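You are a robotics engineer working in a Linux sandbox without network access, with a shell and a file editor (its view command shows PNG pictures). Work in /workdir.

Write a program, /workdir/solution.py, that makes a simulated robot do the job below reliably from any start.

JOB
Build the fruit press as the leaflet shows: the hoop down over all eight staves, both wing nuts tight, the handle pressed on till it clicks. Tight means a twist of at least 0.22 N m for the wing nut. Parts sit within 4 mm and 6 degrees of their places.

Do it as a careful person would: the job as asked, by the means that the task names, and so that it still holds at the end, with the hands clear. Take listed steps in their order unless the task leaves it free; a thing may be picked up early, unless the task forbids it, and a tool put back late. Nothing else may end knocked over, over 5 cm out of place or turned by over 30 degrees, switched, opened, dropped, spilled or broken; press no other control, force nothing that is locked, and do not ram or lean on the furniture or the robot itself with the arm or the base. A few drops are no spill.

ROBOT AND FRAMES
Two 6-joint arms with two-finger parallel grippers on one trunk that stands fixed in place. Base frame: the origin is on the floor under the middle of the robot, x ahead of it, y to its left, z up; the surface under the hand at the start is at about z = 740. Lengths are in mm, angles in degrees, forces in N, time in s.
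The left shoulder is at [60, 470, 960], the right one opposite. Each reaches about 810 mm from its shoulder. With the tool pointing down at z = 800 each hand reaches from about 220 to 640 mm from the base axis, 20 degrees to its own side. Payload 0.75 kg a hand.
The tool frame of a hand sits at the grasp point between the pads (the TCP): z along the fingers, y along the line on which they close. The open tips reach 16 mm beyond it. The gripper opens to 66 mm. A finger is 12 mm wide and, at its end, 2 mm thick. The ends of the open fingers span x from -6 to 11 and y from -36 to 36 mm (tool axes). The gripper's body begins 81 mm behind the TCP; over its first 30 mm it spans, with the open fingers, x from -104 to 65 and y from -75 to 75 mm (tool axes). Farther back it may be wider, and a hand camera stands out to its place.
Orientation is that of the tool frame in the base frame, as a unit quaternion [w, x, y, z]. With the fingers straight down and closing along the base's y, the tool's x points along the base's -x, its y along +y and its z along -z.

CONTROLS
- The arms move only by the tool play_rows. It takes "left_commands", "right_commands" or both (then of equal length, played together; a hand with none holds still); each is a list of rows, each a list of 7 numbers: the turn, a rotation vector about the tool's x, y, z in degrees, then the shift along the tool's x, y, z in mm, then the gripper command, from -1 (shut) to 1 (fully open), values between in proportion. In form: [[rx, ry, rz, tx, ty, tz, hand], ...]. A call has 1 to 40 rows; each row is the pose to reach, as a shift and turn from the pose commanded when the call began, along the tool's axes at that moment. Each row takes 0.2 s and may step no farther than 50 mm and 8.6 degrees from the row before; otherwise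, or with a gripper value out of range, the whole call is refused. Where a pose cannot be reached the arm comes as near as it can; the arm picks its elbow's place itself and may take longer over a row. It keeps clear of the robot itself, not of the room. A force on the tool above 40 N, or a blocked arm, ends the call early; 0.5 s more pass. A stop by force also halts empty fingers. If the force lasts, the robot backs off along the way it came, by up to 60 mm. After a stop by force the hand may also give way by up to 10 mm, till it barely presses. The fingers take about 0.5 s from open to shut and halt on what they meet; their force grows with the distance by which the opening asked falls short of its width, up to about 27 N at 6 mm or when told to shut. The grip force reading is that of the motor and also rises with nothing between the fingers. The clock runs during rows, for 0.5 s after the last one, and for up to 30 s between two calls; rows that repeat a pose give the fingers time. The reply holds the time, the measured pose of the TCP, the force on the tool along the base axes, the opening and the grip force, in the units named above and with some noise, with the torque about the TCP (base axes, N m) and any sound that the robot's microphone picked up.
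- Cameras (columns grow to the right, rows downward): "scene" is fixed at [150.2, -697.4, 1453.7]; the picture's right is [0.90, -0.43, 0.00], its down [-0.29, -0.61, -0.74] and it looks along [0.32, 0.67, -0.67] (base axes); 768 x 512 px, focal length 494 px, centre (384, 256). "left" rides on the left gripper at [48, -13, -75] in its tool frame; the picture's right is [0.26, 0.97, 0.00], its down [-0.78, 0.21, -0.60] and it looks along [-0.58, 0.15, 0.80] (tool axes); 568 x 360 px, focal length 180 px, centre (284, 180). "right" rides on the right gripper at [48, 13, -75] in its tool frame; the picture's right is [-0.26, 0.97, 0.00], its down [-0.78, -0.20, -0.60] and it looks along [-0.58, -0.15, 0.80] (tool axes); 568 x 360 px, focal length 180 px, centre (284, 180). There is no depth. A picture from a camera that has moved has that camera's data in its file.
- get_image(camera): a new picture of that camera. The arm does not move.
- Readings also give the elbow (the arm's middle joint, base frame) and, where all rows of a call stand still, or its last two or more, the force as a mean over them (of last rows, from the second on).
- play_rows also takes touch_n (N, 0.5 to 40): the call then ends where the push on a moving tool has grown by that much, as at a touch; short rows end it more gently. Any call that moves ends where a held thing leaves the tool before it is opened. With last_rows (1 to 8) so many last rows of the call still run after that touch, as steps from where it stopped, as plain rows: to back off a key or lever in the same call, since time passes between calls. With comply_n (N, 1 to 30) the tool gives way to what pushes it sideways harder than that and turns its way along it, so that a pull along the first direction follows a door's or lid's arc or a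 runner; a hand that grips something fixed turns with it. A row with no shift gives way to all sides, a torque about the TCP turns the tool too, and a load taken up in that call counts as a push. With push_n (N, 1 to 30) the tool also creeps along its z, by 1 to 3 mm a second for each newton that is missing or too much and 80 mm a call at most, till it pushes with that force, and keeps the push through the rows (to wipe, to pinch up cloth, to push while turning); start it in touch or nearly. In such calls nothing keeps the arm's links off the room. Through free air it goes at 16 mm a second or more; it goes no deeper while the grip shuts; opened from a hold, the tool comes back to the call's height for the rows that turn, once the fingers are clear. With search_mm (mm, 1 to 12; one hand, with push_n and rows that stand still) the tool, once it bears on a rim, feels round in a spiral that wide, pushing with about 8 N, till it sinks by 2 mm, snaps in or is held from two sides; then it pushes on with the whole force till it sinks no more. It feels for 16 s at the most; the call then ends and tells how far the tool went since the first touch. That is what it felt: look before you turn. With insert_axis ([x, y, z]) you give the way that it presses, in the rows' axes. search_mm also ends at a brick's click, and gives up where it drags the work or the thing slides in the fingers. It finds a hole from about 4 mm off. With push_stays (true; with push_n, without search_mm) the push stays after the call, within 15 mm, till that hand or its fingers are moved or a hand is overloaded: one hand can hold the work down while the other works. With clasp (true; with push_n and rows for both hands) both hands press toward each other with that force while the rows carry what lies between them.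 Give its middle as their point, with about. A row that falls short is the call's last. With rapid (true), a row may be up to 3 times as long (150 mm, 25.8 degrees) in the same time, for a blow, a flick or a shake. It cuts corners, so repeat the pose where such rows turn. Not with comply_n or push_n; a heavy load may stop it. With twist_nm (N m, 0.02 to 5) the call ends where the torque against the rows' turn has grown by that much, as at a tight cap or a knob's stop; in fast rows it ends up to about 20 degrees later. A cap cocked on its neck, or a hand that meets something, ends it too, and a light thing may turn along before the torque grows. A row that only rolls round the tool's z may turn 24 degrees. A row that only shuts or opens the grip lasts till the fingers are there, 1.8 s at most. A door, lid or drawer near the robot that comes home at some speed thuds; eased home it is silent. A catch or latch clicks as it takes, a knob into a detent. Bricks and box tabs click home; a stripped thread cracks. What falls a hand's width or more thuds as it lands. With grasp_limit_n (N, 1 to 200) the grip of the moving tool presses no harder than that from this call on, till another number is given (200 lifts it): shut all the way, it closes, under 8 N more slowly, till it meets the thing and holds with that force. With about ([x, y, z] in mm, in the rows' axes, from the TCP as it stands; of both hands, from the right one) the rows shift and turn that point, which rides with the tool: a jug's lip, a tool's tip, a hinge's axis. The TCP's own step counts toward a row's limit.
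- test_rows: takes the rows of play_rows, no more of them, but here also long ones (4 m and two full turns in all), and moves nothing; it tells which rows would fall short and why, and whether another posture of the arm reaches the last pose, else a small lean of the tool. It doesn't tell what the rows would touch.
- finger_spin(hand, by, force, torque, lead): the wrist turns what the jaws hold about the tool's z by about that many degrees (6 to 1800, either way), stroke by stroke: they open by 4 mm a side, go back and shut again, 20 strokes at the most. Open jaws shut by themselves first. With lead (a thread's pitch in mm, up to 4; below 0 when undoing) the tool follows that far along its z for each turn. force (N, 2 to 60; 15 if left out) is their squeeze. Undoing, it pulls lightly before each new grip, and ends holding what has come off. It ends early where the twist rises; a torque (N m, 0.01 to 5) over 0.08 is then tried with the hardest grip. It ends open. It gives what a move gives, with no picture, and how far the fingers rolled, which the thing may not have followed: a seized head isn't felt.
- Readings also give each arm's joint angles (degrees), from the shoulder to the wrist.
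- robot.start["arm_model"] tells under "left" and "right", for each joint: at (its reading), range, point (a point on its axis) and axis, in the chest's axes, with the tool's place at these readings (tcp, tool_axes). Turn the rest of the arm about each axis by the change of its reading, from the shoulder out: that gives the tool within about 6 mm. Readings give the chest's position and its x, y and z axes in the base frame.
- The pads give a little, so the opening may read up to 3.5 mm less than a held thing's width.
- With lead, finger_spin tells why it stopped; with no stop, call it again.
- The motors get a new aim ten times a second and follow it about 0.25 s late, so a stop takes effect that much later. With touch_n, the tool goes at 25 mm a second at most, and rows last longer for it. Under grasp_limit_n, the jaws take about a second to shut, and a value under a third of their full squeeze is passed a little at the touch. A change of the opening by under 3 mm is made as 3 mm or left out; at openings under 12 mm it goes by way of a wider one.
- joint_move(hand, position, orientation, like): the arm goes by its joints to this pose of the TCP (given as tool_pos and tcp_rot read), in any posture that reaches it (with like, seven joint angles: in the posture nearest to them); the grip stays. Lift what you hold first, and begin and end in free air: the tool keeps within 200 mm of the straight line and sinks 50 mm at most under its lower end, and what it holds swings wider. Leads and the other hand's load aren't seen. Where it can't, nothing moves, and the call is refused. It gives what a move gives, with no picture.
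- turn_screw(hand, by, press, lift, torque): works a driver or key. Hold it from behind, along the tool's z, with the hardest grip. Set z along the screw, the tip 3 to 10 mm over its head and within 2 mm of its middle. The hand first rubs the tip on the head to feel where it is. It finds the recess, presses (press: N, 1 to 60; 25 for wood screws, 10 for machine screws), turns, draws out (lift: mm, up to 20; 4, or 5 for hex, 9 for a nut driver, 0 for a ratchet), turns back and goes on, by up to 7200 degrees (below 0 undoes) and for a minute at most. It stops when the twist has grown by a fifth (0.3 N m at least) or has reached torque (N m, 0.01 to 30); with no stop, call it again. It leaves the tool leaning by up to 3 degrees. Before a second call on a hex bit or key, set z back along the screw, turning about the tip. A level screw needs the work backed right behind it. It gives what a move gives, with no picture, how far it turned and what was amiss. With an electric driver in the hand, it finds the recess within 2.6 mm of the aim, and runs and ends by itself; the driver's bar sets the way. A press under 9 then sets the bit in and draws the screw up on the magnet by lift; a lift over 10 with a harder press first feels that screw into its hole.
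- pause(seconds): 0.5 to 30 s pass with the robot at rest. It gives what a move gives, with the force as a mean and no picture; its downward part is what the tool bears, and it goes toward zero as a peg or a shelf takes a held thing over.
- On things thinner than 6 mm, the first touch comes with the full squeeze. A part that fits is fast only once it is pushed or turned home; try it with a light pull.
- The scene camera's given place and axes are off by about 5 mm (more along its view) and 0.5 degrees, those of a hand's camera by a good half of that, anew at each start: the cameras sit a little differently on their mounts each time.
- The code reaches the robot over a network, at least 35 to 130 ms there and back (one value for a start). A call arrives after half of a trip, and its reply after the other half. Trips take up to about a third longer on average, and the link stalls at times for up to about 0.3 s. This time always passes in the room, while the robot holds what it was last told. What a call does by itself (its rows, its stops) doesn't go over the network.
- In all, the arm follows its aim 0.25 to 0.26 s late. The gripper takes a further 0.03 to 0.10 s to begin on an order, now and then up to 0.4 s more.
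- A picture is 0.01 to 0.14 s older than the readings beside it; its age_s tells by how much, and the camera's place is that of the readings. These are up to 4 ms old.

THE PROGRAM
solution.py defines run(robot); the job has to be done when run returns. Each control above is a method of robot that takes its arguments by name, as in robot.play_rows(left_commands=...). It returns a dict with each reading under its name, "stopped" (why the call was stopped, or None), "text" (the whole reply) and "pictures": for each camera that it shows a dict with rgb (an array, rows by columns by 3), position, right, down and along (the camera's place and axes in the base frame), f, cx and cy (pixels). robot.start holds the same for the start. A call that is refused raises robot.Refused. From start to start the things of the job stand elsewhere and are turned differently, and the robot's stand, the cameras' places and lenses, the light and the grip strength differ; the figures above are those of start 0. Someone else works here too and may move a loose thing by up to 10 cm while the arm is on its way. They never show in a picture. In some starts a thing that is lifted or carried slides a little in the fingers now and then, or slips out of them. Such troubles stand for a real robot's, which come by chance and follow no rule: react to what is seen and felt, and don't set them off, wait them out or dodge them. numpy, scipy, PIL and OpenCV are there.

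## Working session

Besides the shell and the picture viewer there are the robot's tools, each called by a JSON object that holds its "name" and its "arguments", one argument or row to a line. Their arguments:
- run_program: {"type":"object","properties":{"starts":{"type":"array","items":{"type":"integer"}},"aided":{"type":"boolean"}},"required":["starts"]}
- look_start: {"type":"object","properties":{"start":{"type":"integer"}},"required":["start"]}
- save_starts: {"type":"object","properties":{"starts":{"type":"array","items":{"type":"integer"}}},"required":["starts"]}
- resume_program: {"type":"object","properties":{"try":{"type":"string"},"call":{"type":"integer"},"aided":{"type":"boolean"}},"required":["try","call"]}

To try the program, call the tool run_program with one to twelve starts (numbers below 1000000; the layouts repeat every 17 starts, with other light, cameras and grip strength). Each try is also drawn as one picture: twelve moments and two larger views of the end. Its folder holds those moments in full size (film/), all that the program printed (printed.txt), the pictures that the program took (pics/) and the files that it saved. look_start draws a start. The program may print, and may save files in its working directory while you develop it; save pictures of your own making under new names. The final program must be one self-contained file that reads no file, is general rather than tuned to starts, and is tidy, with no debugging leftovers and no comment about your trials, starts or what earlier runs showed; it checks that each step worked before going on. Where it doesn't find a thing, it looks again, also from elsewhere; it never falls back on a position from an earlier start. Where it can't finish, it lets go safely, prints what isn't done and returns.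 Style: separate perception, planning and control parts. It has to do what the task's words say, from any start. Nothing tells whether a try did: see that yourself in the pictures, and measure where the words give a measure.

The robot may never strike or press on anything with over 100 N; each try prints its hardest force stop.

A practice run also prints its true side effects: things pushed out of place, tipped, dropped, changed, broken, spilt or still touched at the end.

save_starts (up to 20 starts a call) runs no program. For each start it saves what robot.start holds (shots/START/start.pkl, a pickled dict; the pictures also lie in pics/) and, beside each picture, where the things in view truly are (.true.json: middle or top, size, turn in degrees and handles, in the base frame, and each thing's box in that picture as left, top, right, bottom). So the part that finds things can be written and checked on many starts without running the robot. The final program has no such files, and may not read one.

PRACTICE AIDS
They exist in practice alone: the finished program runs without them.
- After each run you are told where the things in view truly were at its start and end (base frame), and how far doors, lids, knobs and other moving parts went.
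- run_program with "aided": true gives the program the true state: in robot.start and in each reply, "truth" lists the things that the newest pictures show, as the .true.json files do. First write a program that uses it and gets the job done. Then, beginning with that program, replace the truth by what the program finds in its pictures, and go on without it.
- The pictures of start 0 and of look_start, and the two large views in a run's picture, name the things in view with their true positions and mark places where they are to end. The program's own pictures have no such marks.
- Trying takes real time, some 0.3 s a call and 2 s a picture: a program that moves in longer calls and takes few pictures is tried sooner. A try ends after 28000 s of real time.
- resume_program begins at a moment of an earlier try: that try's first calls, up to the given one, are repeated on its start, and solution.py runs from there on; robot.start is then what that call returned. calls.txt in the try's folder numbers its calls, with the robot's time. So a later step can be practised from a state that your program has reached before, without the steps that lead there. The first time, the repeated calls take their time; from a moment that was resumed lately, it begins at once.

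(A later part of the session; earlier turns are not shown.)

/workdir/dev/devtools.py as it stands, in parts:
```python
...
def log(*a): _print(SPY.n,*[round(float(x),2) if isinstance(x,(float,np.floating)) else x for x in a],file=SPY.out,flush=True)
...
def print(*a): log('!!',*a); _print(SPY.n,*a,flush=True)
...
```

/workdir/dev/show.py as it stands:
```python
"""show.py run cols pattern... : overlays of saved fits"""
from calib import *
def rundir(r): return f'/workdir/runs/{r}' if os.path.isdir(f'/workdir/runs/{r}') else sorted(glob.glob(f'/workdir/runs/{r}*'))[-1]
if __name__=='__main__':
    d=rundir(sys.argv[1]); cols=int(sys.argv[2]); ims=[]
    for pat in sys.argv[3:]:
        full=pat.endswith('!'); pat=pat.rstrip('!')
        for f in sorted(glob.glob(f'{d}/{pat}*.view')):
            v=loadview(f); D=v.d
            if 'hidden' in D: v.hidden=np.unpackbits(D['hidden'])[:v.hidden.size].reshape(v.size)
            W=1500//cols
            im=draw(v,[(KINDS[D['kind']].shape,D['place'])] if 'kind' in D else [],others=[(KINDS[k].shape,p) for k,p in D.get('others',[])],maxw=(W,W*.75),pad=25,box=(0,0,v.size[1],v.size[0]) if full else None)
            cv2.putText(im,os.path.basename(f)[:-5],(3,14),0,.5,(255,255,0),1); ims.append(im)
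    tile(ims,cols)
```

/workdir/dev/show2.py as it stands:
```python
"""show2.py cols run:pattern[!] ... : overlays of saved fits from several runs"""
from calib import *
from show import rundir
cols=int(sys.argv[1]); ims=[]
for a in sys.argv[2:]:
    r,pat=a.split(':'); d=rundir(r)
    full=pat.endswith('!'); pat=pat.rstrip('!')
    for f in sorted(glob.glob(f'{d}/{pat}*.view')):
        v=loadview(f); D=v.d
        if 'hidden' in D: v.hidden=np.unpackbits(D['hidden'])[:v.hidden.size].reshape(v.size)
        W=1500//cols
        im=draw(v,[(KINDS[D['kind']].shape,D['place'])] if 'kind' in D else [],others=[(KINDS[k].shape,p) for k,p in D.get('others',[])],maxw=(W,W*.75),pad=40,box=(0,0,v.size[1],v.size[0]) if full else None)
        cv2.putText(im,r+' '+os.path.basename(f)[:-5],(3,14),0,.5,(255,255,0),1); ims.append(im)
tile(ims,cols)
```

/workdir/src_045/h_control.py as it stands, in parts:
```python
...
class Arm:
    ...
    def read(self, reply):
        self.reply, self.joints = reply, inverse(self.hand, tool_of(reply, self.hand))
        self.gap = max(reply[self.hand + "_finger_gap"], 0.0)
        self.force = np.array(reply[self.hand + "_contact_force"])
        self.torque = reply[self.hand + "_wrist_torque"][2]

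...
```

{"name": "resume_program", "arguments": {
  "try": "045_start75",
  "call": 62,
  "aided": true
}}

```text
start 75: the program ran to its end; ended at 173 s after 30 calls; force stops 0; side effects: none; picture: runs/048_start75/film.png
truly, at the start (base frame, mm): press foot middle [494.0, -58.0, 845.0], turned -85.0 degrees; strainer disc middle [408.0, -269.0, 753.0], turned 130.0 degrees; stave middle [483.0, 240.0, 802.0], turned -89.0 degrees; stave middle [533.0, 241.0, 802.0], turned -89.0 degrees; stave middle [583.0, 242.0, 802.0], turned -89.0 degrees; stave middle [633.0, 243.0, 802.0], turned -89.0 degrees; stave middle [484.0, 170.0, 802.0], turned -89.0 degrees; stave middle [534.0, 171.0, 802.0], turned -89.0 degrees; stave middle [584.0, 172.0, 802.0], turned -89.0 degrees; stave middle [634.0, 173.0, 802.0], turned -89.0 degrees; hoop middle [419.0, -459.0, 749.0], turned 48.0 degrees; press head middle [626.0, -346.0, 800.0], turned 112.0 degrees; wing nut middle [419.0, 134.0, 749.0], turned 27.0 degrees; wing nut middle [692.0, -129.0, 749.0], turned 171.0 degrees; press handle middle [377.0, 241.0, 751.0], turned 48.0 degrees; stave rack middle [559.0, 207.0, 753.0], turned -89.0 degrees
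truly, at the end (base frame, mm): press foot middle [494.0, -58.0, 845.0], turned -85.0 degrees; strainer disc middle [408.0, -269.0, 753.0], turned 130.0 degrees; stave middle [483.0, 240.0, 802.0], turned -89.0 degrees; stave middle [533.0, 241.0, 802.0], turned -89.0 degrees; stave middle [583.0, 242.0, 802.0], turned -89.0 degrees; stave middle [633.0, 243.0, 802.0], turned -89.0 degrees; stave middle [484.0, 170.0, 802.0], turned -89.0 degrees; stave middle [534.0, 171.0, 802.0], turned -89.0 degrees; stave middle [584.0, 172.0, 802.0], turned -89.0 degrees; stave middle [634.0, 173.0, 802.0], turned -89.0 degrees; hoop middle [419.0, -459.0, 749.0], turned 48.0 degrees; press head middle [626.0, -346.0, 800.0], turned 112.0 degrees; wing nut middle [411.0, 426.0, 751.0], turned -97.0 degrees; wing nut middle [692.0, -129.0, 749.0], turned 171.0 degrees; press handle middle [377.0, 241.0, 751.0], turned 48.0 degrees
91 The press is built.
```

```bash
cd /workdir/dev && echo "045_start72/ckpt_27.pkl 1" > resume.txt; grep -E "==|!!|grip 0" $(ls -d ../runs/*_start75 | tail -1)/log.txt | cut -c1-150
```

```text
62 ===== STEP lay_out_nuts
62 == GRASP nut left rolled -65 41 cost 4.24 open 48 [384.3 120.1 749. ]
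72   grip 0 40.2
75 == LEAVE None cost 5.82 open 65 [410. 435. 740.]
91 == LEFT nut [412.  434.5 751. ] -96 [([411.0, 426.0, 751.0], -97.0, 0)] foot [([494.0, -58.0, 845.0], -85.0, 0)]
91 !! The press is built.
```

{"name": "resume_program", "arguments": {
  "try": "045_start72",
  "call": 27,
  "aided": true
}}

```text
start 72: the program ran to its end; ended at 202 s after 101 calls; force stops 0; side effects: none; picture: runs/049_start72/film.png
truly, at the start (base frame, mm): press foot middle [495.0, -9.0, 845.0], turned -92.0 degrees; strainer disc middle [319.0, -209.0, 753.0], turned -127.0 degrees; stave middle [455.0, 297.0, 802.0], turned -92.0 degrees; stave middle [505.0, 295.0, 802.0], turned -92.0 degrees; stave middle [555.0, 294.0, 802.0], turned -92.0 degrees; stave middle [605.0, 292.0, 802.0], turned -92.0 degrees; stave middle [453.0, 227.0, 802.0], turned -92.0 degrees; stave middle [503.0, 225.0, 802.0], turned -92.0 degrees; stave middle [553.0, 224.0, 802.0], turned -92.0 degrees; stave middle [603.0, 222.0, 802.0], turned -92.0 degrees; hoop middle [348.0, -414.0, 749.0], turned -89.0 degrees; press head middle [558.0, -281.0, 800.0], turned 133.0 degrees; wing nut middle [423.0, 152.0, 749.0], turned 138.0 degrees; wing nut middle [368.0, 231.0, 749.0], turned 169.0 degrees; press handle middle [668.0, 113.0, 751.0], turned 172.0 degrees; stave rack middle [529.0, 260.0, 753.0], turned -92.0 degrees
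truly, at the end (base frame, mm): press foot middle [495.0, -9.0, 845.0], turned -92.0 degrees; strainer disc middle [319.0, -209.0, 753.0], turned -127.0 degrees; stave middle [455.0, 297.0, 802.0], turned -92.0 degrees; stave middle [505.0, 295.0, 802.0], turned -92.0 degrees; stave middle [555.0, 294.0, 802.0], turned -92.0 degrees; stave middle [605.0, 292.0, 802.0], turned -92.0 degrees; stave middle [453.0, 227.0, 802.0], turned -92.0 degrees; stave middle [503.0, 225.0, 802.0], turned -92.0 degrees; stave middle [553.0, 224.0, 802.0], turned -92.0 degrees; stave middle [603.0, 222.0, 802.0], turned -92.0 degrees; hoop middle [348.0, -414.0, 749.0], turned -89.0 degrees; press head middle [558.0, -281.0, 800.0], turned 133.0 degrees; wing nut middle [514.0, -418.0, 751.0], turned 61.0 degrees; wing nut middle [352.0, 248.0, 751.0], turned -166.0 degrees; press handle middle [668.0, 113.0, 751.0], turned 172.0 degrees
93 Trying again: the nut lies otherwise than it seemed.
127 The press is built.
```

```bash
cd /workdir/dev && grep -E "==|!!|grip 0" $(ls -d ../runs/*_start72 | tail -1)/log.txt | cut -c1-150
```

```text
27 ===== STEP lay_out_nuts
27 == GRASP nut left rolled -65 41 cost 5.43 open 48 [366.6 230.5 749.1]
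38   grip 0 40.3
41 == LEAVE None cost 5.97 open 65 [350. 255. 740.]
57 == LEFT nut [349.  247.6 751. ] -166 [([352.0, 248.0, 751.0], -166.0, 0)] foot [([495.0, -9.0, 845.0], -92.0, 0)]
57 == GRASP nut left tips -110 41 cost 0.61 open 65 [423.2 153.1 749.1]
69   grip 0 40.5
72 == LEAVE None cost 15.48 open 65 [319.5 -49.  749.1]
90 == LEFT nut [318.8 -61.3 749.1] 3 [([324.0, -62.0, 749.0], 3.0, 90)] foot [([495.0, -9.0, 845.0], -92.0, 0)]
90 == GRASP nut right tips -45 41 cost 3.77 open 65 [318.8 -61.3 749.1]
93 !! Trying again: the nut lies otherwise than it seemed.
95 == GRASP nut right rolled 75 41 cost 5.57 open 48 [326.  -62.2 748.3]
106   grip 0 40.3
109 == LEAVE None cost 9.91 open 65 [ 515. -420.  740.]
127 == LEFT nut [ 514.4 -418.6  751. ] -121 [([514.0, -418.0, 751.0], 61.0, 0)] foot [([495.0, -9.0, 845.0], -92.0, 0)]
127 !! The press is built.
```

```bash
cd /workdir/dev && awk '$1>=138 && $1<=152' ../runs/047_start70/log.txt | grep -v "track" | cut -c1-190; python3 show2.py 2 047_start70:0148_held 047_start70:018*held | head
```

```text
139   step to [ 439.  -250.8  754.2] miss [-0.3 -0.5 -0.5] F [-3.2 -2.4  1.8] gap 48.6
140   step to [ 440.4 -251.4  751.2] miss [-0.6 -0.3 -0.3] F [-2.7 -2.4  2.4] gap 48.6
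141   step to [ 441.7 -251.9  748.2] miss [-0.1 -0.3 -0.3] F [-2.7 -2.   3. ] gap 48.6
142   step to [ 443.1 -252.5  745.2] miss [-1.   0.7  2.4] F [-9.  -4.9 10.5] gap 47.9
144   grip 0 40.3
145   step to [ 454.  -253.1  757.7] miss [1.4 2.2 1. ] F [ 3.   3.6 -4. ] gap 40.3
146   step to [ 454.  -253.1  767.7] miss [0.8 0.7 0.1] F [ 2.6  2.8 -4.6] gap 40.3
147   step to [ 454.  -253.1  779.7] miss [0.6 0.6 0.2] F [ 3.1  2.8 -3.9] gap 41.8
147 == LEAVE None cost 7.6 open 65 [ 455. -255.  740.]
148 held nut 0.75 119 slack 1 lips moved [-3.8  0.8 12.7] [ -6.9 -33.1   3.4] at [ 444.8 -251.3  772. ] [([443.0, -252.0, 755.0], -89.0, 37)]
149    # play_rows ['stopped in row 1 (right hand): the held thing left the tool; the commanded pose is now the measured one'] {}
149 !! Trying again: stopped in row 1 (right hand): the held thing left the tool; the commanded pose is now the measured one.
151   step to [ 425.7 -245.2  824.1] miss [4.5 3.  7.4] F [ 2.9  3.1 -2.7] gap 0.0
```

View /workdir/v/a.png

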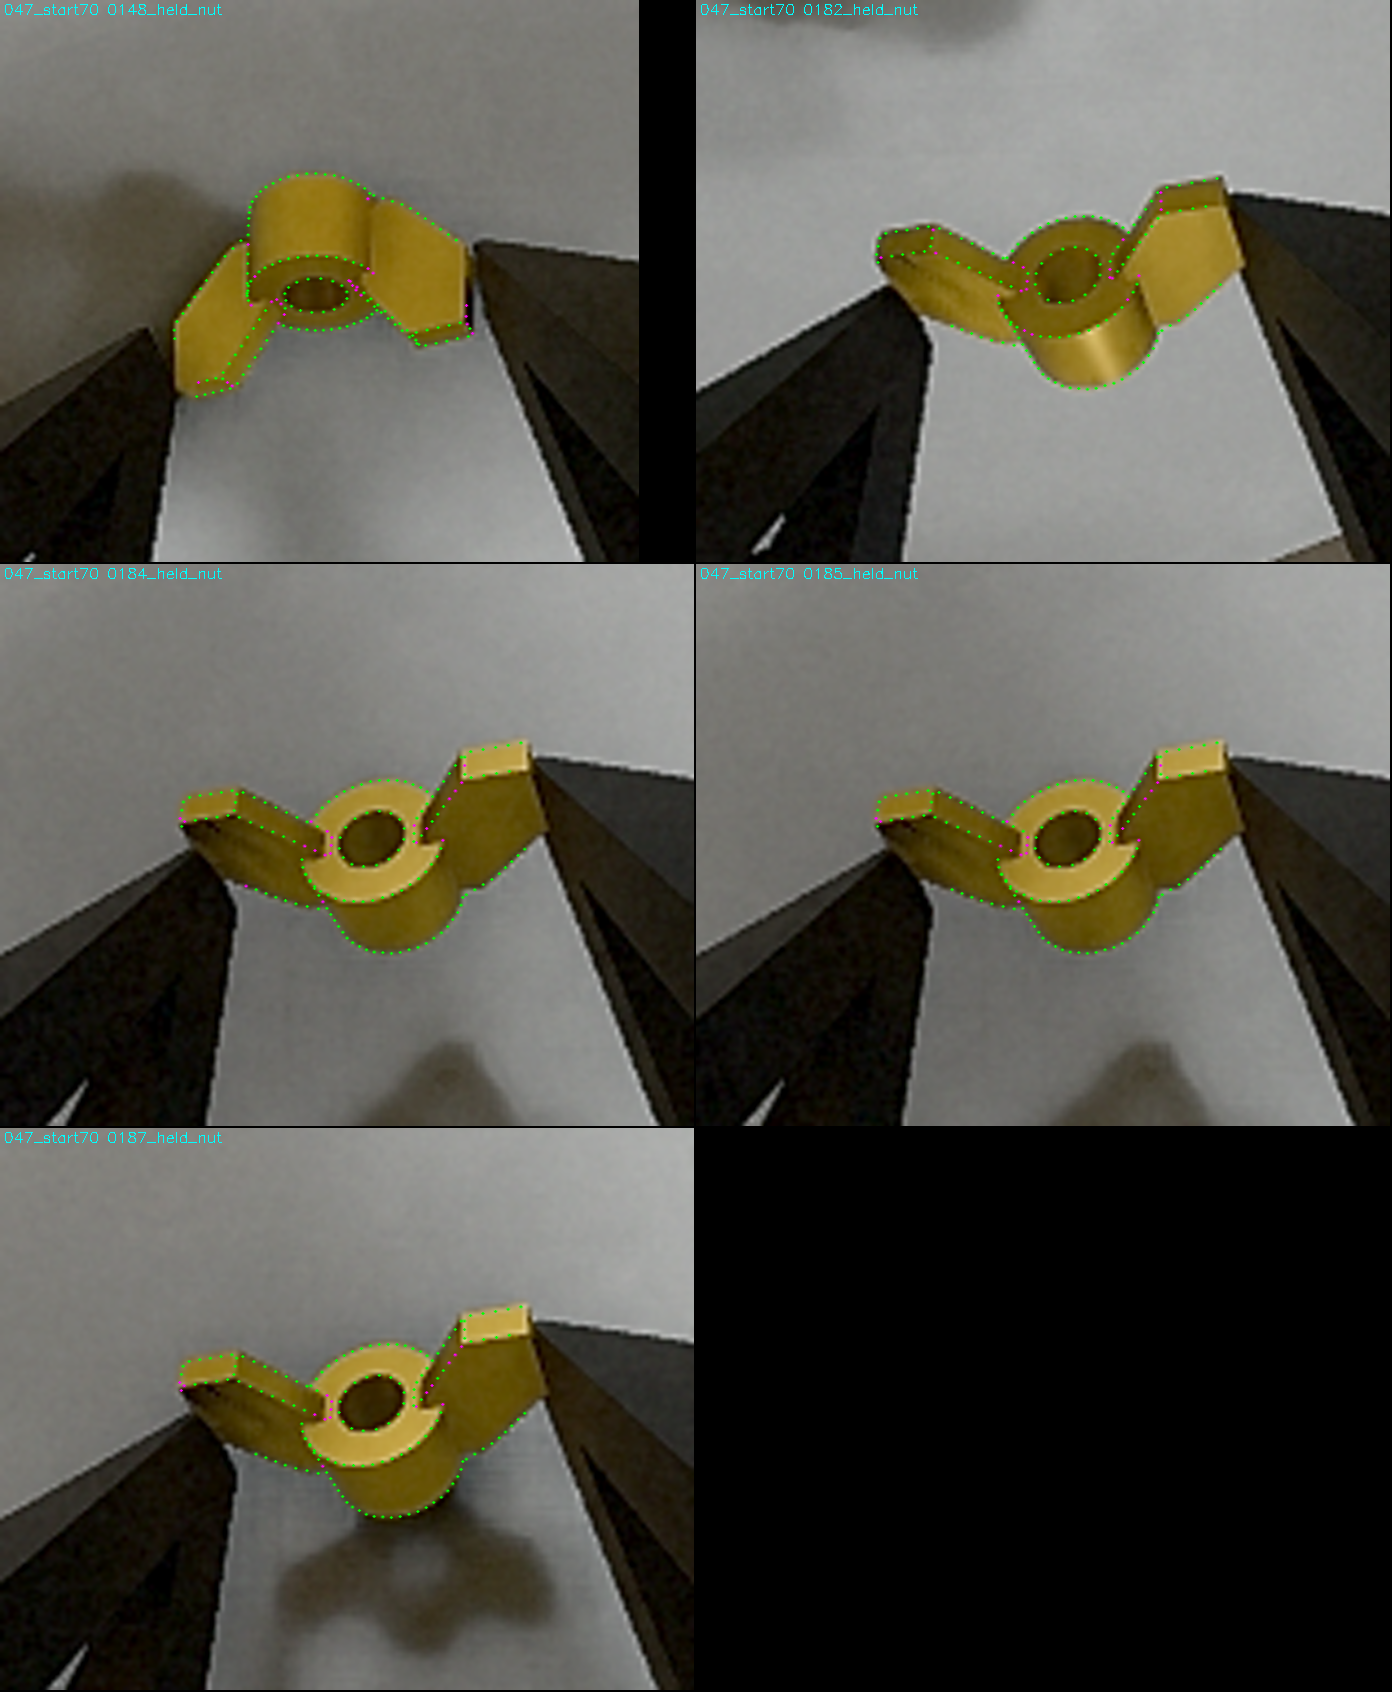

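```bash
cd /workdir/dev && echo "045_start71/ckpt_800.pkl" > resume.txt
```

```text
(no output)
```

{"name": "resume_program", "arguments": {
  "try": "045_start71",
  "call": 800,
  "aided": true
}}

```text
start 71: the program ran to its end; ended at 2004 s after 585 calls; force stops 0; side effects: none; picture: runs/050_start71/film.png
truly, at the start (base frame, mm): press foot middle [456.0, -8.0, 845.0], turned -86.0 degrees; strainer disc middle [278.0, -75.0, 753.0], turned 179.0 degrees; stave middle [318.0, 235.0, 802.0], turned -92.0 degrees; stave middle [368.0, 233.0, 802.0], turned -92.0 degrees; stave middle [418.0, 231.0, 802.0], turned -92.0 degrees; stave middle [468.0, 229.0, 802.0], turned -92.0 degrees; stave middle [315.0, 165.0, 802.0], turned -92.0 degrees; stave middle [365.0, 163.0, 802.0], turned -92.0 degrees; stave middle [415.0, 161.0, 802.0], turned -92.0 degrees; stave middle [465.0, 159.0, 802.0], turned -92.0 degrees; hoop middle [324.0, -318.0, 749.0], turned 105.0 degrees; press head middle [624.0, -315.0, 800.0], turned 83.0 degrees; wing nut middle [461.0, -228.0, 749.0], turned -115.0 degrees; wing nut middle [287.0, 51.0, 749.0], turned 43.0 degrees; press handle middle [584.0, 225.0, 751.0], turned -4.0 degrees; stave rack middle [392.0, 197.0, 753.0], turned -92.0 degrees
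truly, at the end (base frame, mm): press foot middle [334.0, -19.0, 845.0], turned -85.0 degrees; strainer disc middle [349.0, -18.0, 803.0], turned 173.0 degrees; stave middle [305.0, 17.0, 840.0], turned 50.0 degrees; stave middle [383.0, 24.0, 840.0], turned 140.0 degrees; stave middle [343.0, 36.0, 840.0], turned 5.0 degrees; stave middle [403.0, -14.0, 840.0], turned 95.0 degrees; stave middle [312.0, -60.0, 840.0], turned -40.0 degrees; stave middle [389.0, -53.0, 840.0], turned -130.0 degrees; stave middle [293.0, -22.0, 840.0], turned 95.0 degrees; stave middle [353.0, -72.0, 840.0], turned -175.0 degrees; hoop middle [347.0, -20.0, 885.0], turned -34.0 degrees; press head middle [349.0, -19.0, 935.0], turned 95.0 degrees; wing nut middle [356.0, -118.0, 950.0], turned -156.0 degrees; wing nut middle [339.0, 82.0, 950.0], turned 142.0 degrees; press handle middle [349.0, -19.0, 993.0], turned 95.0 degrees; stave rack middle [399.0, 196.0, 753.0], turned -93.0 degrees
962 Trying again: the nut has not taken the thread.
1384 The press is built.
```

```bash
cd /workdir/dev && L=$(ls -d ../runs/*_start71 | tail -1)/log.txt; grep -E "==|!!|grip 0|mark|pressed" $L | cut -c1-170; grep -c "grip 23" $L
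```

```text
800 ===== STEP fit_nuts
962 !! Trying again: the nut has not taken the thread.
964 == GRASP nut right tips 0 41 cost 0.0 open 65 [ 367.3 -118.8  952.9]
975   grip 0 40.6
978 == LEAVE head cost 0.0 open 65 [ 367.8 -118.4  947.6]
983 mark [-0.2  1.2]
987 mark [-0.  0.]
996 mark [-0. -0.]
1001 == LEFT nut [ 367.  -118.5  957.7] 35 [([356.0, -118.0, 957.0], -144.0, 0)] foot [([334.0, -19.0, 845.0], -85.0, 0)]
1150 == GRASP nut left tips 0 41 cost 0.08 open 65 [401.6 361.9 751. ]
1163   grip 0 40.6
1166 == LEAVE head cost 0.0 open 65 [347.2  80.4 947.7]
1171 mark [1.  0.1]
1173 mark [-0.  0.]
1179 mark [0. 0.]
1184 == LEFT nut [347.8  81.5 956.9] 155 [([339.0, 82.0, 957.0], 154.0, 0)] foot [([334.0, -19.0, 845.0], -85.0, 0)]
1310 ===== STEP fit_handle
1310 == GRASP handle left hub -40 26 cost 0.87 open 50 [593.3 226.7 751.5]
1322   grip 0 25.0
1325 == LEAVE head cost 4.53 open 50 [358.2 -18.6 983. ]
1340 == NOT IN handle [[ 1.5  0.9 10.4]]
1368 == LEFT handle [356.2 -18.9 994.9] 95 [([349.0, -19.0, 994.0], 95.0, 0)] foot [([334.0, -19.0, 845.0], -85.0, 0)]
1384 pressed [357.  -18.5 984. ] [356.8 -18.4 877. ] [([349.0, -19.0, 993.0], 95.0, 0)] [([349.0, -19.0, 935.0], 95.0, 0)]
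1384 !! The press is built.
45
```

```bash
cd /workdir && cp -r src src_051 && cat > dev/summ.py <<'E'
"""summ.py RUN : one line per start with troubles, retries and end"""
import sys,glob,re,collections
for d in sorted(glob.glob(f'/workdir/runs/{sys.argv[1]}_start*'),key=lambda d:int(d.split('start')[1])):
    try: L=open(d+'/log.txt').read().split('\n')
    except FileNotFoundError: print(d,'no log'); continue
    ni=collections.Counter(l.split()[4] for l in L if 'NOT IN' in l)
    st=[];n=0
    for l in L:
        if 'grip 23' in l: n+=1
        elif n and ('checkpoint' in l or '!!' in l): st.append(n); n=0
    print(d.split('start')[1],'NOTIN',dict(ni),'strokes',st,'cpu',[l.split()[-1] for l in L if ' cpu ' in l],'calls',[l.split()[0] for l in L if ' cpu ' in l])
E
```

```text
(no output)
```

{"name": "run_program", "arguments": {
  "starts": [80,81,82,83,84,85,86,87,88,89,90,91],
  "aided": true
}}

```text
start 80: the program ran to its end; ended at 1481 s after 1094 calls; force stops 0; side effects: none; picture: runs/051_start80/film.png
truly, at the start (base frame, mm): press foot middle [581.0, -75.0, 845.0], turned 102.0 degrees; strainer disc middle [394.0, -127.0, 753.0], turned 3.0 degrees; stave middle [454.0, 187.0, 802.0], turned -93.0 degrees; stave middle [504.0, 185.0, 802.0], turned -93.0 degrees; stave middle [554.0, 182.0, 802.0], turned -93.0 degrees; stave middle [604.0, 180.0, 802.0], turned -93.0 degrees; stave middle [451.0, 117.0, 802.0], turned -93.0 degrees; stave middle [501.0, 115.0, 802.0], turned -93.0 degrees; stave middle [551.0, 112.0, 802.0], turned -93.0 degrees; stave middle [601.0, 110.0, 802.0], turned -93.0 degrees; hoop middle [384.0, -444.0, 749.0], turned -100.0 degrees; press head middle [621.0, -409.0, 800.0],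 turned 83.0 degrees; wing nut middle [361.0, 129.0, 749.0], turned -153.0 degrees; wing nut middle [388.0, -29.0, 749.0], turned -20.0 degrees; press handle middle [547.0, 318.0, 751.0], turned 158.0 degrees; stave rack middle [528.0, 148.0, 753.0], turned -93.0 degrees
truly, at the end (base frame, mm): press foot middle [380.0, -29.0, 845.0], turned 88.0 degrees; strainer disc middle [367.0, -30.0, 803.0], turned -73.0 degrees; stave middle [329.0, 12.0, 840.0], turned -137.0 degrees; stave middle [368.0, 26.0, 840.0], turned -2.0 degrees; stave middle [404.0, -68.0, 840.0], turned 43.0 degrees; stave middle [311.0, -26.0, 840.0], turned -92.0 degrees; stave middle [406.0, 10.0, 840.0], turned -47.0 degrees; stave middle [327.0, -66.0, 840.0], turned -47.0 degrees; stave middle [421.0, -30.0, 840.0], turned -92.0 degrees; stave middle [364.0, -83.0, 840.0], turned 178.0 degrees; hoop middle [366.0, -29.0, 885.0], turned -170.0 degrees; press head middle [367.0, -28.0, 935.0], turned 88.0 degrees; wing nut middle [370.0, 72.0, 950.0], turned -25.0 degrees; wing nut middle [363.0, -128.0, 950.0], turned -21.0 degrees; press handle middle [367.0, -28.0, 993.0], turned 88.0 degrees
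1093 The press is built.

start 81: the program ran to its end; ended at 1510 s after 1143 calls; force stops 0; side effects: none; picture: runs/051_start81/film.png
truly, at the start (base frame, mm): press foot middle [565.0, -31.0, 845.0], turned -90.0 degrees; strainer disc middle [388.0, -223.0, 753.0], turned -101.0 degrees; stave middle [436.0, 231.0, 802.0], turned -98.0 degrees; stave middle [486.0, 224.0, 802.0], turned -98.0 degrees; stave middle [536.0, 217.0, 802.0], turned -98.0 degrees; stave middle [585.0, 210.0, 802.0], turned -98.0 degrees; stave middle [427.0, 162.0, 802.0], turned -98.0 degrees; stave middle [476.0, 155.0, 802.0], turned -98.0 degrees; stave middle [526.0, 148.0, 802.0], turned -98.0 degrees; stave middle [575.0, 141.0, 802.0], turned -98.0 degrees; hoop middle [402.0, -378.0, 749.0], turned 178.0 degrees; press head middle [647.0, -346.0, 800.0], turned -81.0 degrees; wing nut middle [302.0, -81.0, 749.0], turned -2.0 degrees; wing nut middle [315.0, 42.0, 749.0], turned 147.0 degrees; press handle middle [743.0, 227.0, 751.0], turned -88.0 degrees; stave rack middle [506.0, 186.0, 753.0], turned -98.0 degrees
truly, at the end (base frame, mm): press foot middle [353.0, -14.0, 845.0], turned -77.0 degrees; strainer disc middle [365.0, -12.0, 803.0], turned 27.0 degrees; stave middle [320.0, 18.0, 840.0], turned -122.0 degrees; stave middle [413.0, -40.0, 840.0], turned 58.0 degrees; stave middle [354.0, 43.0, 840.0], turned 13.0 degrees; stave middle [313.0, -23.0, 840.0], turned -77.0 degrees; stave middle [396.0, 35.0, 840.0], turned 148.0 degrees; stave middle [337.0, -57.0, 840.0], turned -32.0 degrees; stave middle [420.0, 2.0, 840.0], turned -77.0 degrees; stave middle [379.0, -65.0, 840.0], turned -167.0 degrees; hoop middle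 [366.0, -11.0, 885.0], turned 34.0 degrees; press head middle [367.0, -11.0, 935.0], turned -77.0 degrees; wing nut middle [389.0, -108.0, 950.0], turned 69.0 degrees; wing nut middle [344.0, 87.0, 950.0], turned -149.0 degrees; press handle middle [367.0, -11.0, 993.0], turned -78.0 degrees
64 Trying again: the nut lies otherwise than it seemed.
1142 The press is built.

start 82: the program ran to its end; ended at 1550 s after 1155 calls; force stops 0; side effects: none; picture: runs/051_start82/film.png
truly, at the start (base frame, mm): press foot middle [521.0, -65.0, 845.0], turned 69.0 degrees; strainer disc middle [313.0, -75.0, 753.0], turned 17.0 degrees; stave middle [376.0, 246.0, 802.0], turned -89.0 degrees; stave middle [426.0, 246.0, 802.0], turned -89.0 degrees; stave middle [476.0, 247.0, 802.0], turned -89.0 degrees; stave middle [526.0, 248.0, 802.0], turned -89.0 degrees; stave middle [377.0, 176.0, 802.0], turned -89.0 degrees; stave middle [427.0, 176.0, 802.0], turned -89.0 degrees; stave middle [477.0, 177.0, 802.0], turned -89.0 degrees; stave middle [527.0, 178.0, 802.0], turned -89.0 degrees; hoop middle [316.0, -398.0, 749.0], turned -83.0 degrees; press head middle [599.0, -374.0, 800.0], turned 54.0 degrees; wing nut middle [296.0, 96.0, 749.0], turned 24.0 degrees; wing nut middle [291.0, -198.0, 749.0], turned -36.0 degrees; press handle middle [630.0, 187.0, 751.0], turned -24.0 degrees; stave rack middle [451.0, 212.0, 753.0], turned -89.0 degrees
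truly, at the end (base frame, mm): press foot middle [374.0, 1.0, 845.0], turned 120.0 degrees; strainer disc middle [364.0, -5.0, 803.0], turned 71.0 degrees; stave middle [310.0, 9.0, 840.0], turned 75.0 degrees; stave middle [377.0, 47.0, 840.0], turned 165.0 degrees; stave middle [410.0, 22.0, 840.0], turned 120.0 degrees; stave middle [348.0, -58.0, 840.0], turned -15.0 degrees; stave middle [415.0, -20.0, 840.0], turned 75.0 degrees; stave middle [315.0, -33.0, 840.0], turned 120.0 degrees; stave middle [390.0, -53.0, 840.0], turned -150.0 degrees; hoop middle [364.0, -6.0, 885.0], turned 121.0 degrees; press head middle [364.0, -5.0, 935.0], turned 120.0 degrees; wing nut middle [312.0, 81.0, 950.0], turned -74.0 degrees; wing nut middle [412.0, -92.0, 950.0], turned 111.0 degrees; press handle middle [364.0, -5.0, 993.0], turned -61.0 degrees
130 Trying again: the disc is not where it was.
235 Trying again: the fingers do not get round the foot.
1154 The press is built.

start 83: the program ran to its end; ended at 1587 s after 1273 calls; force stops 0; side effects: none; picture: runs/051_start83/film.png
truly, at the start (base frame, mm): press foot middle [586.0, -103.0, 845.0], turned -113.0 degrees; strainer disc middle [376.0, -228.0, 753.0], turned -89.0 degrees; stave middle [361.0, 199.0, 802.0], turned -84.0 degrees; stave middle [411.0, 204.0, 802.0], turned -84.0 degrees; stave middle [460.0, 210.0, 802.0], turned -84.0 degrees; stave middle [510.0, 215.0, 802.0], turned -84.0 degrees; stave middle [368.0, 130.0, 802.0], turned -84.0 degrees; stave middle [418.0, 135.0, 802.0], turned -84.0 degrees; stave middle [468.0, 140.0, 802.0], turned -84.0 degrees; stave middle [517.0, 145.0, 802.0], turned -84.0 degrees; hoop middle [339.0, -408.0, 749.0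], turned -119.0 degrees; press head middle [559.0, -432.0, 800.0], turned -127.0 degrees; wing nut middle [326.0, -132.0, 749.0], turned -123.0 degrees; wing nut middle [384.0, 18.0, 749.0], turned -8.0 degrees; press handle middle [386.0, 359.0, 751.0], turned 107.0 degrees; stave rack middle [439.0, 172.0, 753.0], turned -84.0 degrees
truly, at the end (base frame, mm): press foot middle [348.0, -55.0, 845.0], turned -91.0 degrees; strainer disc middle [363.0, -56.0, 803.0], turned -73.0 degrees; stave middle [324.0, -16.0, 840.0], turned 44.0 degrees; stave middle [401.0, -18.0, 840.0], turned -46.0 degrees; stave middle [307.0, -55.0, 840.0], turned -91.0 degrees; stave middle [322.0, -93.0, 840.0], turned -46.0 degrees; stave middle [362.0, 0.0, 840.0], turned 178.0 degrees; stave middle [416.0, -56.0, 840.0], turned -91.0 degrees; stave middle [360.0, -110.0, 840.0], turned 179.0 degrees; hoop middle [363.0, -56.0, 885.0], turned 54.0 degrees; press head middle [362.0, -55.0, 935.0], turned -91.0 degrees; wing nut middle [359.0, -155.0, 950.0], turned 34.0 degrees; wing nut middle [363.0, 45.0, 950.0], turned -165.0 degrees; press handle middle [362.0, -55.0, 993.0], turned -92.0 degrees
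1272 The press is built.

start 84: the program ran to its end; ended at 1416 s after 1108 calls; force stops 0; side effects: none; picture: runs/051_start84/film.png
truly, at the start (base frame, mm): press foot middle [510.0, -19.0, 845.0], turned -84.0 degrees; strainer disc middle [316.0, -222.0, 753.0], turned 69.0 degrees; stave middle [484.0, 289.0, 802.0], turned -96.0 degrees; stave middle [534.0, 285.0, 802.0], turned -96.0 degrees; stave middle [584.0, 280.0, 802.0], turned -96.0 degrees; stave middle [633.0, 275.0, 802.0], turned -96.0 degrees; stave middle [477.0, 220.0, 802.0], turned -96.0 degrees; stave middle [577.0, 210.0, 802.0], turned -96.0 degrees; stave middle [627.0, 205.0, 802.0], turned -96.0 degrees; hoop middle [375.0, -469.0, 749.0], turned 91.0 degrees; press head middle [568.0, -271.0, 800.0], turned 144.0 degrees; wing nut middle [318.0, -64.0, 749.0], turned -77.0 degrees; wing nut middle [368.0, 79.0, 749.0], turned 92.0 degrees; press handle middle [368.0, 354.0, 751.0], turned 141.0 degrees; stave rack middle [555.0, 247.0, 753.0], turned -96.0 degrees
truly, at the end (base frame, mm): press foot middle [341.0, -4.0, 845.0], turned -57.0 degrees; strainer disc middle [353.0, 5.0, 803.0], turned -142.0 degrees; stave middle [364.0, 57.0, 840.0], turned -12.0 degrees; stave middle [407.0, -8.0, 840.0], turned 78.0 degrees; stave middle [307.0, -27.0, 840.0], turned -57.0 degrees; stave middle [399.0, 33.0, 840.0], turned -57.0 degrees; stave middle [299.0, 14.0, 840.0], turned -102.0 degrees; stave middle [341.0, -51.0, 840.0], turned -12.0 degrees; stave middle [323.0, 49.0, 840.0], turned 33.0 degrees; stave middle [383.0, -43.0, 840.0], turned -147.0 degrees; hoop middle [354.0, 4.0, 885.0], turned -34.0 degrees; press head middle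 [354.0, 3.0, 935.0], turned 123.0 degrees; wing nut middle [407.0, -81.0, 950.0], turned 172.0 degrees; wing nut middle [298.0, 87.0, 950.0], turned 170.0 degrees; press handle middle [354.0, 3.0, 993.0], turned -56.0 degrees
30 Trying again: the nut lies otherwise than it seemed.
1107 The press is built.

start 85: the program ran to its end; ended at 1694 s after 1203 calls; force stops 0; side effects: none; picture: runs/051_start85/film.png
truly, at the start (base frame, mm): press foot middle [540.0, -41.0, 845.0], turned 98.0 degrees; strainer disc middle [303.0, -124.0, 753.0], turned -71.0 degrees; stave middle [486.0, 291.0, 802.0], turned -103.0 degrees; stave middle [535.0, 279.0, 802.0], turned -103.0 degrees; stave middle [583.0, 268.0, 802.0], turned -103.0 degrees; stave middle [632.0, 256.0, 802.0], turned -103.0 degrees; stave middle [470.0, 223.0, 802.0], turned -103.0 degrees; stave middle [518.0, 211.0, 802.0], turned -103.0 degrees; stave middle [567.0, 200.0, 802.0], turned -103.0 degrees; stave middle [615.0, 188.0, 802.0], turned -103.0 degrees; hoop middle [345.0, -319.0, 749.0], turned 178.0 degrees; press head middle [570.0, -291.0, 800.0], turned 32.0 degrees; wing nut middle [324.0, -25.0, 749.0], turned 119.0 degrees; wing nut middle [561.0, 119.0, 749.0], turned -157.0 degrees; press handle middle [329.0, 181.0, 751.0], turned 97.0 degrees; stave rack middle [551.0, 240.0, 753.0], turned -103.0 degrees
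truly, at the end (base frame, mm): press foot middle [374.0, -5.0, 845.0], turned 95.0 degrees; strainer disc middle [358.0, -6.0, 803.0], turned 111.0 degrees; stave middle [318.0, 29.0, 840.0], turned 50.0 degrees; stave middle [403.0, -40.0, 840.0], turned 51.0 degrees; stave middle [415.0, -1.0, 840.0], turned -85.0 degrees; stave middle [395.0, 36.0, 840.0], turned -40.0 degrees; stave middle [326.0, -49.0, 840.0], turned 141.0 degrees; stave middle [306.0, -11.0, 840.0], turned -85.0 degrees; stave middle [366.0, -60.0, 840.0], turned -175.0 degrees; hoop middle [359.0, -6.0, 885.0], turned 45.0 degrees; press head middle [360.0, -6.0, 935.0], turned 96.0 degrees; wing nut middle [370.0, -105.0, 950.0], turned 24.0 degrees; wing nut middle [351.0, 94.0, 950.0], turned 122.0 degrees; press handle middle [360.0, -6.0, 993.0], turned -84.0 degrees
46 Trying again: the fingers did not get the nut.
967 Trying again: the nut is not where it was.
1202 The press is built.

start 86: the program ran to its end; ended at 1524 s after 1044 calls; force stops 0; side effects: none; picture: runs/051_start86/film.png
truly, at the start (base frame, mm): press foot middle [441.0, -8.0, 845.0], turned -79.0 degrees; strainer disc middle [626.0, -44.0, 753.0], turned -170.0 degrees; stave middle [401.0, 281.0, 802.0], turned -95.0 degrees; stave middle [451.0, 277.0, 802.0], turned -95.0 degrees; stave middle [501.0, 273.0, 802.0], turned -95.0 degrees; stave middle [551.0, 269.0, 802.0], turned -95.0 degrees; stave middle [395.0, 211.0, 802.0], turned -95.0 degrees; stave middle [445.0, 207.0, 802.0], turned -95.0 degrees; stave middle [495.0, 203.0, 802.0], turned -95.0 degrees; stave middle [545.0, 199.0, 802.0], turned -95.0 degrees; hoop middle [331.0, -312.0, 749.0], turned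 -159.0 degrees; press head middle [497.0, -313.0, 800.0], turned -92.0 degrees; wing nut middle [287.0, -131.0, 749.0], turned 90.0 degrees; wing nut middle [387.0, -182.0, 749.0], turned 74.0 degrees; press handle middle [509.0, 406.0, 751.0], turned 7.0 degrees; stave rack middle [473.0, 240.0, 753.0], turned -95.0 degrees
truly, at the end (base frame, mm): press foot middle [337.0, -5.0, 845.0], turned -77.0 degrees; strainer disc middle [351.0, -3.0, 803.0], turned 132.0 degrees; stave middle [304.0, 27.0, 840.0], turned 59.0 degrees; stave middle [321.0, -49.0, 840.0], turned 147.0 degrees; stave middle [339.0, 51.0, 840.0], turned 13.0 degrees; stave middle [404.0, 11.0, 840.0], turned -77.0 degrees; stave middle [379.0, 44.0, 840.0], turned 148.0 degrees; stave middle [397.0, -31.0, 840.0], turned 58.0 degrees; stave middle [297.0, -14.0, 840.0], turned 104.0 degrees; stave middle [363.0, -56.0, 840.0], turned -167.0 degrees; hoop middle [351.0, -2.0, 885.0], turned 15.0 degrees; press head middle [351.0, -2.0, 935.0], turned -77.0 degrees; wing nut middle [328.0, 95.0, 950.0], turned 110.0 degrees; wing nut middle [373.0, -100.0, 950.0], turned -170.0 degrees; press handle middle [351.0, -2.0, 993.0], turned 102.0 degrees
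598 Trying again: the hoop does not sit as it should.
1043 The press is built.

start 87: the program ran to its end; ended at 1531 s after 1046 calls; force stops 0; side effects: none; picture: runs/051_start87/film.png
truly, at the start (base frame, mm): press foot middle [441.0, -38.0, 845.0], turned -90.0 degrees; strainer disc middle [334.0, -345.0, 753.0], turned 85.0 degrees; stave middle [365.0, 203.0, 802.0], turned -92.0 degrees; stave middle [415.0, 202.0, 802.0], turned -92.0 degrees; stave middle [465.0, 201.0, 802.0], turned -92.0 degrees; stave middle [515.0, 199.0, 802.0], turned -92.0 degrees; stave middle [363.0, 134.0, 802.0], turned -92.0 degrees; stave middle [413.0, 132.0, 802.0], turned -92.0 degrees; stave middle [463.0, 131.0, 802.0], turned -92.0 degrees; stave middle [513.0, 129.0, 802.0], turned -92.0 degrees; hoop middle [404.0, -511.0, 749.0], turned -21.0 degrees; press head middle [610.0, -310.0, 800.0], turned 71.0 degrees; wing nut middle [534.0, 325.0, 749.0], turned 62.0 degrees; wing nut middle [303.0, -162.0, 749.0], turned -50.0 degrees; press handle middle [370.0, 284.0, 751.0], turned -111.0 degrees; stave rack middle [439.0, 166.0, 753.0], turned -92.0 degrees
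truly, at the end (base frame, mm): press foot middle [343.0, -33.0, 845.0], turned -74.0 degrees; strainer disc middle [356.0, -29.0, 803.0], turned -166.0 degrees; stave middle [308.0, -3.0, 840.0], turned 61.0 degrees; stave middle [382.0, 19.0, 840.0], turned 151.0 degrees; stave middle [408.0, -14.0, 840.0], turned -74.0 degrees; stave middle [329.0, -77.0, 840.0], turned -29.0 degrees; stave middle [303.0, -45.0, 840.0], turned -74.0 degrees; stave middle [370.0, -82.0, 840.0], turned -164.0 degrees; hoop middle [357.0, -31.0, 885.0], turned 151.0 degrees; press head middle [357.0, -31.0, 935.0], turned 106.0 degrees; wing nut middle [328.0, 66.0, 950.0], turned 95.0 degrees; wing nut middle [383.0, -126.0, 950.0], turned 24.0 degrees; press handle middle [357.0, -31.0, 993.0], turned 106.0 degrees
63 Trying again: the nut is not where it was.
94 Trying again: stopped in row 15 (right hand): the held thing left the tool; the commanded pose is now the measured one.
1045 The press is built.

start 88: the program ran to its end; ended at 1458 s after 1014 calls; force stops 0; side effects: none; picture: runs/051_start88/film.png
truly, at the start (base frame, mm): press foot middle [456.0, -8.0, 845.0], turned -86.0 degrees; strainer disc middle [278.0, -75.0, 753.0], turned 179.0 degrees; stave middle [318.0, 235.0, 802.0], turned -92.0 degrees; stave middle [368.0, 233.0, 802.0], turned -92.0 degrees; stave middle [418.0, 231.0, 802.0], turned -92.0 degrees; stave middle [468.0, 229.0, 802.0], turned -92.0 degrees; stave middle [315.0, 165.0, 802.0], turned -92.0 degrees; stave middle [365.0, 163.0, 802.0], turned -92.0 degrees; stave middle [415.0, 161.0, 802.0], turned -92.0 degrees; stave middle [465.0, 159.0, 802.0], turned -92.0 degrees; hoop middle [324.0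, -318.0, 749.0], turned 105.0 degrees; press head middle [624.0, -315.0, 800.0], turned 83.0 degrees; wing nut middle [461.0, -228.0, 749.0], turned -115.0 degrees; wing nut middle [287.0, 51.0, 749.0], turned 43.0 degrees; press handle middle [584.0, 225.0, 751.0], turned -4.0 degrees; stave rack middle [392.0, 197.0, 753.0], turned -92.0 degrees
truly, at the end (base frame, mm): press foot middle [337.0, -17.0, 845.0], turned -84.0 degrees; strainer disc middle [349.0, -15.0, 803.0], turned 68.0 degrees; stave middle [308.0, 18.0, 840.0], turned 51.0 degrees; stave middle [385.0, 26.0, 840.0], turned -39.0 degrees; stave middle [345.0, 39.0, 840.0], turned 5.0 degrees; stave middle [405.0, -11.0, 840.0], turned 96.0 degrees; stave middle [315.0, -58.0, 840.0], turned -39.0 degrees; stave middle [393.0, -50.0, 840.0], turned -129.0 degrees; stave middle [296.0, -21.0, 840.0], turned 96.0 degrees; stave middle [356.0, -71.0, 840.0], turned -174.0 degrees; hoop middle [349.0, -17.0, 885.0], turned -30.0 degrees; press head middle [350.0, -15.0, 935.0], turned 96.0 degrees; wing nut middle [360.0, -116.0, 950.0], turned -136.0 degrees; wing nut middle [340.0, 83.0, 950.0], turned 84.0 degrees; press handle middle [350.0, -15.0, 993.0], turned 96.0 degrees; stave rack middle [390.0, 197.0, 753.0], turned -92.0 degrees
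91 Trying again: the disc lies otherwise than it seemed.
1013 The press is built.

start 89: the program ran to its end; ended at 1719 s after 1168 calls; force stops 0; side effects: none; picture: runs/051_start89/film.png
truly, at the start (base frame, mm): press foot middle [495.0, -9.0, 845.0], turned -92.0 degrees; strainer disc middle [319.0, -209.0, 753.0], turned -127.0 degrees; stave middle [455.0, 297.0, 802.0], turned -92.0 degrees; stave middle [505.0, 295.0, 802.0], turned -92.0 degrees; stave middle [555.0, 294.0, 802.0], turned -92.0 degrees; stave middle [605.0, 292.0, 802.0], turned -92.0 degrees; stave middle [453.0, 227.0, 802.0], turned -92.0 degrees; stave middle [503.0, 225.0, 802.0], turned -92.0 degrees; stave middle [553.0, 224.0, 802.0], turned -92.0 degrees; stave middle [603.0, 222.0, 802.0], turned -92.0 degrees; hoop middle [348.0, -414.0, 749.0], turned -89.0 degrees; press head middle [558.0, -281.0, 800.0], turned 133.0 degrees; wing nut middle [423.0, 152.0, 749.0], turned 138.0 degrees; wing nut middle [368.0, 231.0, 749.0], turned 169.0 degrees; press handle middle [668.0, 113.0, 751.0], turned 172.0 degrees; stave rack middle [529.0, 260.0, 753.0], turned -92.0 degrees
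truly, at the end (base frame, mm): press foot middle [350.0, -1.0, 845.0], turned -85.0 degrees; strainer disc middle [365.0, -1.0, 803.0], turned 105.0 degrees; stave middle [406.0, -34.0, 840.0], turned -130.0 degrees; stave middle [359.0, 55.0, 840.0], turned 5.0 degrees; stave middle [418.0, 6.0, 840.0], turned -85.0 degrees; stave middle [328.0, -41.0, 840.0], turned 140.0 degrees; stave middle [309.0, -4.0, 840.0], turned -85.0 degrees; stave middle [368.0, -54.0, 840.0], turned -175.0 degrees; hoop middle [363.0, -1.0, 885.0], turned 83.0 degrees; press head middle [364.0, 1.0, 935.0], turned 95.0 degrees; wing nut middle [373.0, -99.0, 950.0], turned -139.0 degrees; wing nut middle [355.0, 100.0, 950.0], turned 162.0 degrees; press handle middle [364.0, 1.0, 993.0], turned -85.0 degrees
32 Trying again: the nut lies otherwise than it seemed.
101 Trying again: the nut lies otherwise than it seemed.
279 Trying again: the disc is not where it was.
1167 The press is built.

start 90: the program ran to its end; ended at 1810 s after 1300 calls; force stops 0; side effects: none; picture: runs/051_start90/film.png
truly, at the start (base frame, mm): press foot middle [617.0, -116.0, 845.0], turned -81.0 degrees; strainer disc middle [371.0, -231.0, 753.0], turned -56.0 degrees; stave middle [444.0, 179.0, 802.0], turned -98.0 degrees; stave middle [494.0, 172.0, 802.0], turned -98.0 degrees; stave middle [543.0, 165.0, 802.0], turned -98.0 degrees; stave middle [593.0, 157.0, 802.0], turned -98.0 degrees; stave middle [434.0, 110.0, 802.0], turned -98.0 degrees; stave middle [484.0, 103.0, 802.0], turned -98.0 degrees; stave middle [533.0, 95.0, 802.0], turned -98.0 degrees; stave middle [583.0, 88.0, 802.0], turned -98.0 degrees; hoop middle [388.0, -435.0, 749.0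], turned -33.0 degrees; press head middle [621.0, -370.0, 800.0], turned -141.0 degrees; wing nut middle [301.0, 126.0, 749.0], turned 90.0 degrees; wing nut middle [328.0, -67.0, 749.0], turned -57.0 degrees; press handle middle [678.0, 218.0, 751.0], turned 174.0 degrees; stave rack middle [514.0, 134.0, 753.0], turned -98.0 degrees
truly, at the end (base frame, mm): press foot middle [346.0, -41.0, 845.0], turned -87.0 degrees; strainer disc middle [361.0, -40.0, 803.0], turned -166.0 degrees; stave middle [318.0, -4.0, 840.0], turned 48.0 degrees; stave middle [357.0, 14.0, 840.0], turned 2.0 degrees; stave middle [305.0, -44.0, 840.0], turned -88.0 degrees; stave middle [397.0, -1.0, 840.0], turned -42.0 degrees; stave middle [324.0, -81.0, 840.0], turned -42.0 degrees; stave middle [414.0, -38.0, 840.0], turned -88.0 degrees; stave middle [362.0, -96.0, 840.0], turned -178.0 degrees; hoop middle [358.0, -41.0, 885.0], turned 177.0 degrees; press head middle [360.0, -42.0, 935.0], turned -87.0 degrees; wing nut middle [355.0, 59.0, 950.0], turned 18.0 degrees; wing nut middle [364.0, -141.0, 950.0], turned -141.0 degrees; press handle middle [360.0, -42.0, 993.0], turned -86.0 degrees
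63 Trying again: the nut is not where it was.
112 Trying again: the nut lies otherwise than it seemed.
1299 The press is built.

start 91: the program ran to its end; ended at 1688 s after 1253 calls; force stops 0; side effects: none; picture: runs/051_start91/film.png
truly, at the start (base frame, mm): press foot middle [532.0, -54.0, 845.0], turned 101.0 degrees; strainer disc middle [304.0, -36.0, 753.0], turned 93.0 degrees; stave middle [380.0, 201.0, 802.0], turned -92.0 degrees; stave middle [430.0, 199.0, 802.0], turned -92.0 degrees; stave middle [480.0, 198.0, 802.0], turned -92.0 degrees; stave middle [529.0, 196.0, 802.0], turned -92.0 degrees; stave middle [377.0, 131.0, 802.0], turned -92.0 degrees; stave middle [427.0, 129.0, 802.0], turned -92.0 degrees; stave middle [477.0, 128.0, 802.0], turned -92.0 degrees; stave middle [527.0, 126.0, 802.0], turned -92.0 degrees; hoop middle [342.0, -363.0, 749.0], turned 17.0 degrees; press head middle [590.0, -448.0, 800.0], turned -109.0 degrees; wing nut middle [356.0, -215.0, 749.0], turned 101.0 degrees; wing nut middle [304.0, 166.0, 749.0], turned 85.0 degrees; press handle middle [627.0, 323.0, 751.0], turned 90.0 degrees; stave rack middle [453.0, 164.0, 753.0], turned -92.0 degrees
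truly, at the end (base frame, mm): press foot middle [371.0, -36.0, 845.0], turned 105.0 degrees; strainer disc middle [359.0, -40.0, 803.0], turned -37.0 degrees; stave middle [311.0, -12.0, 840.0], turned 60.0 degrees; stave middle [386.0, 8.0, 840.0], turned 150.0 degrees; stave middle [411.0, -26.0, 840.0], turned -75.0 degrees; stave middle [331.0, -87.0, 840.0], turned -30.0 degrees; stave middle [345.0, 13.0, 840.0], turned 15.0 degrees; stave middle [305.0, -53.0, 840.0], turned -75.0 degrees; stave middle [373.0, -93.0, 840.0], turned -165.0 degrees; hoop middle [360.0, -40.0, 885.0], turned -52.0 degrees; press head middle [359.0, -40.0, 935.0], turned -75.0 degrees; wing nut middle [384.0, -137.0, 950.0], turned -48.0 degrees; wing nut middle [333.0, 57.0, 950.0], turned -28.0 degrees; press handle middle [359.0, -40.0, 993.0], turned 105.0 degrees
65 Trying again: the nut lies otherwise than it seemed.
86 Trying again: stopped in row 11 (left hand): the held thing left the tool; the commanded pose is now the measured one.
104 Trying again: the nut is not where it was.
136 Trying again: stopped in row 6 (left hand): the held thing left the tool; the commanded pose is now the measured one.
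1252 The press is built.
```

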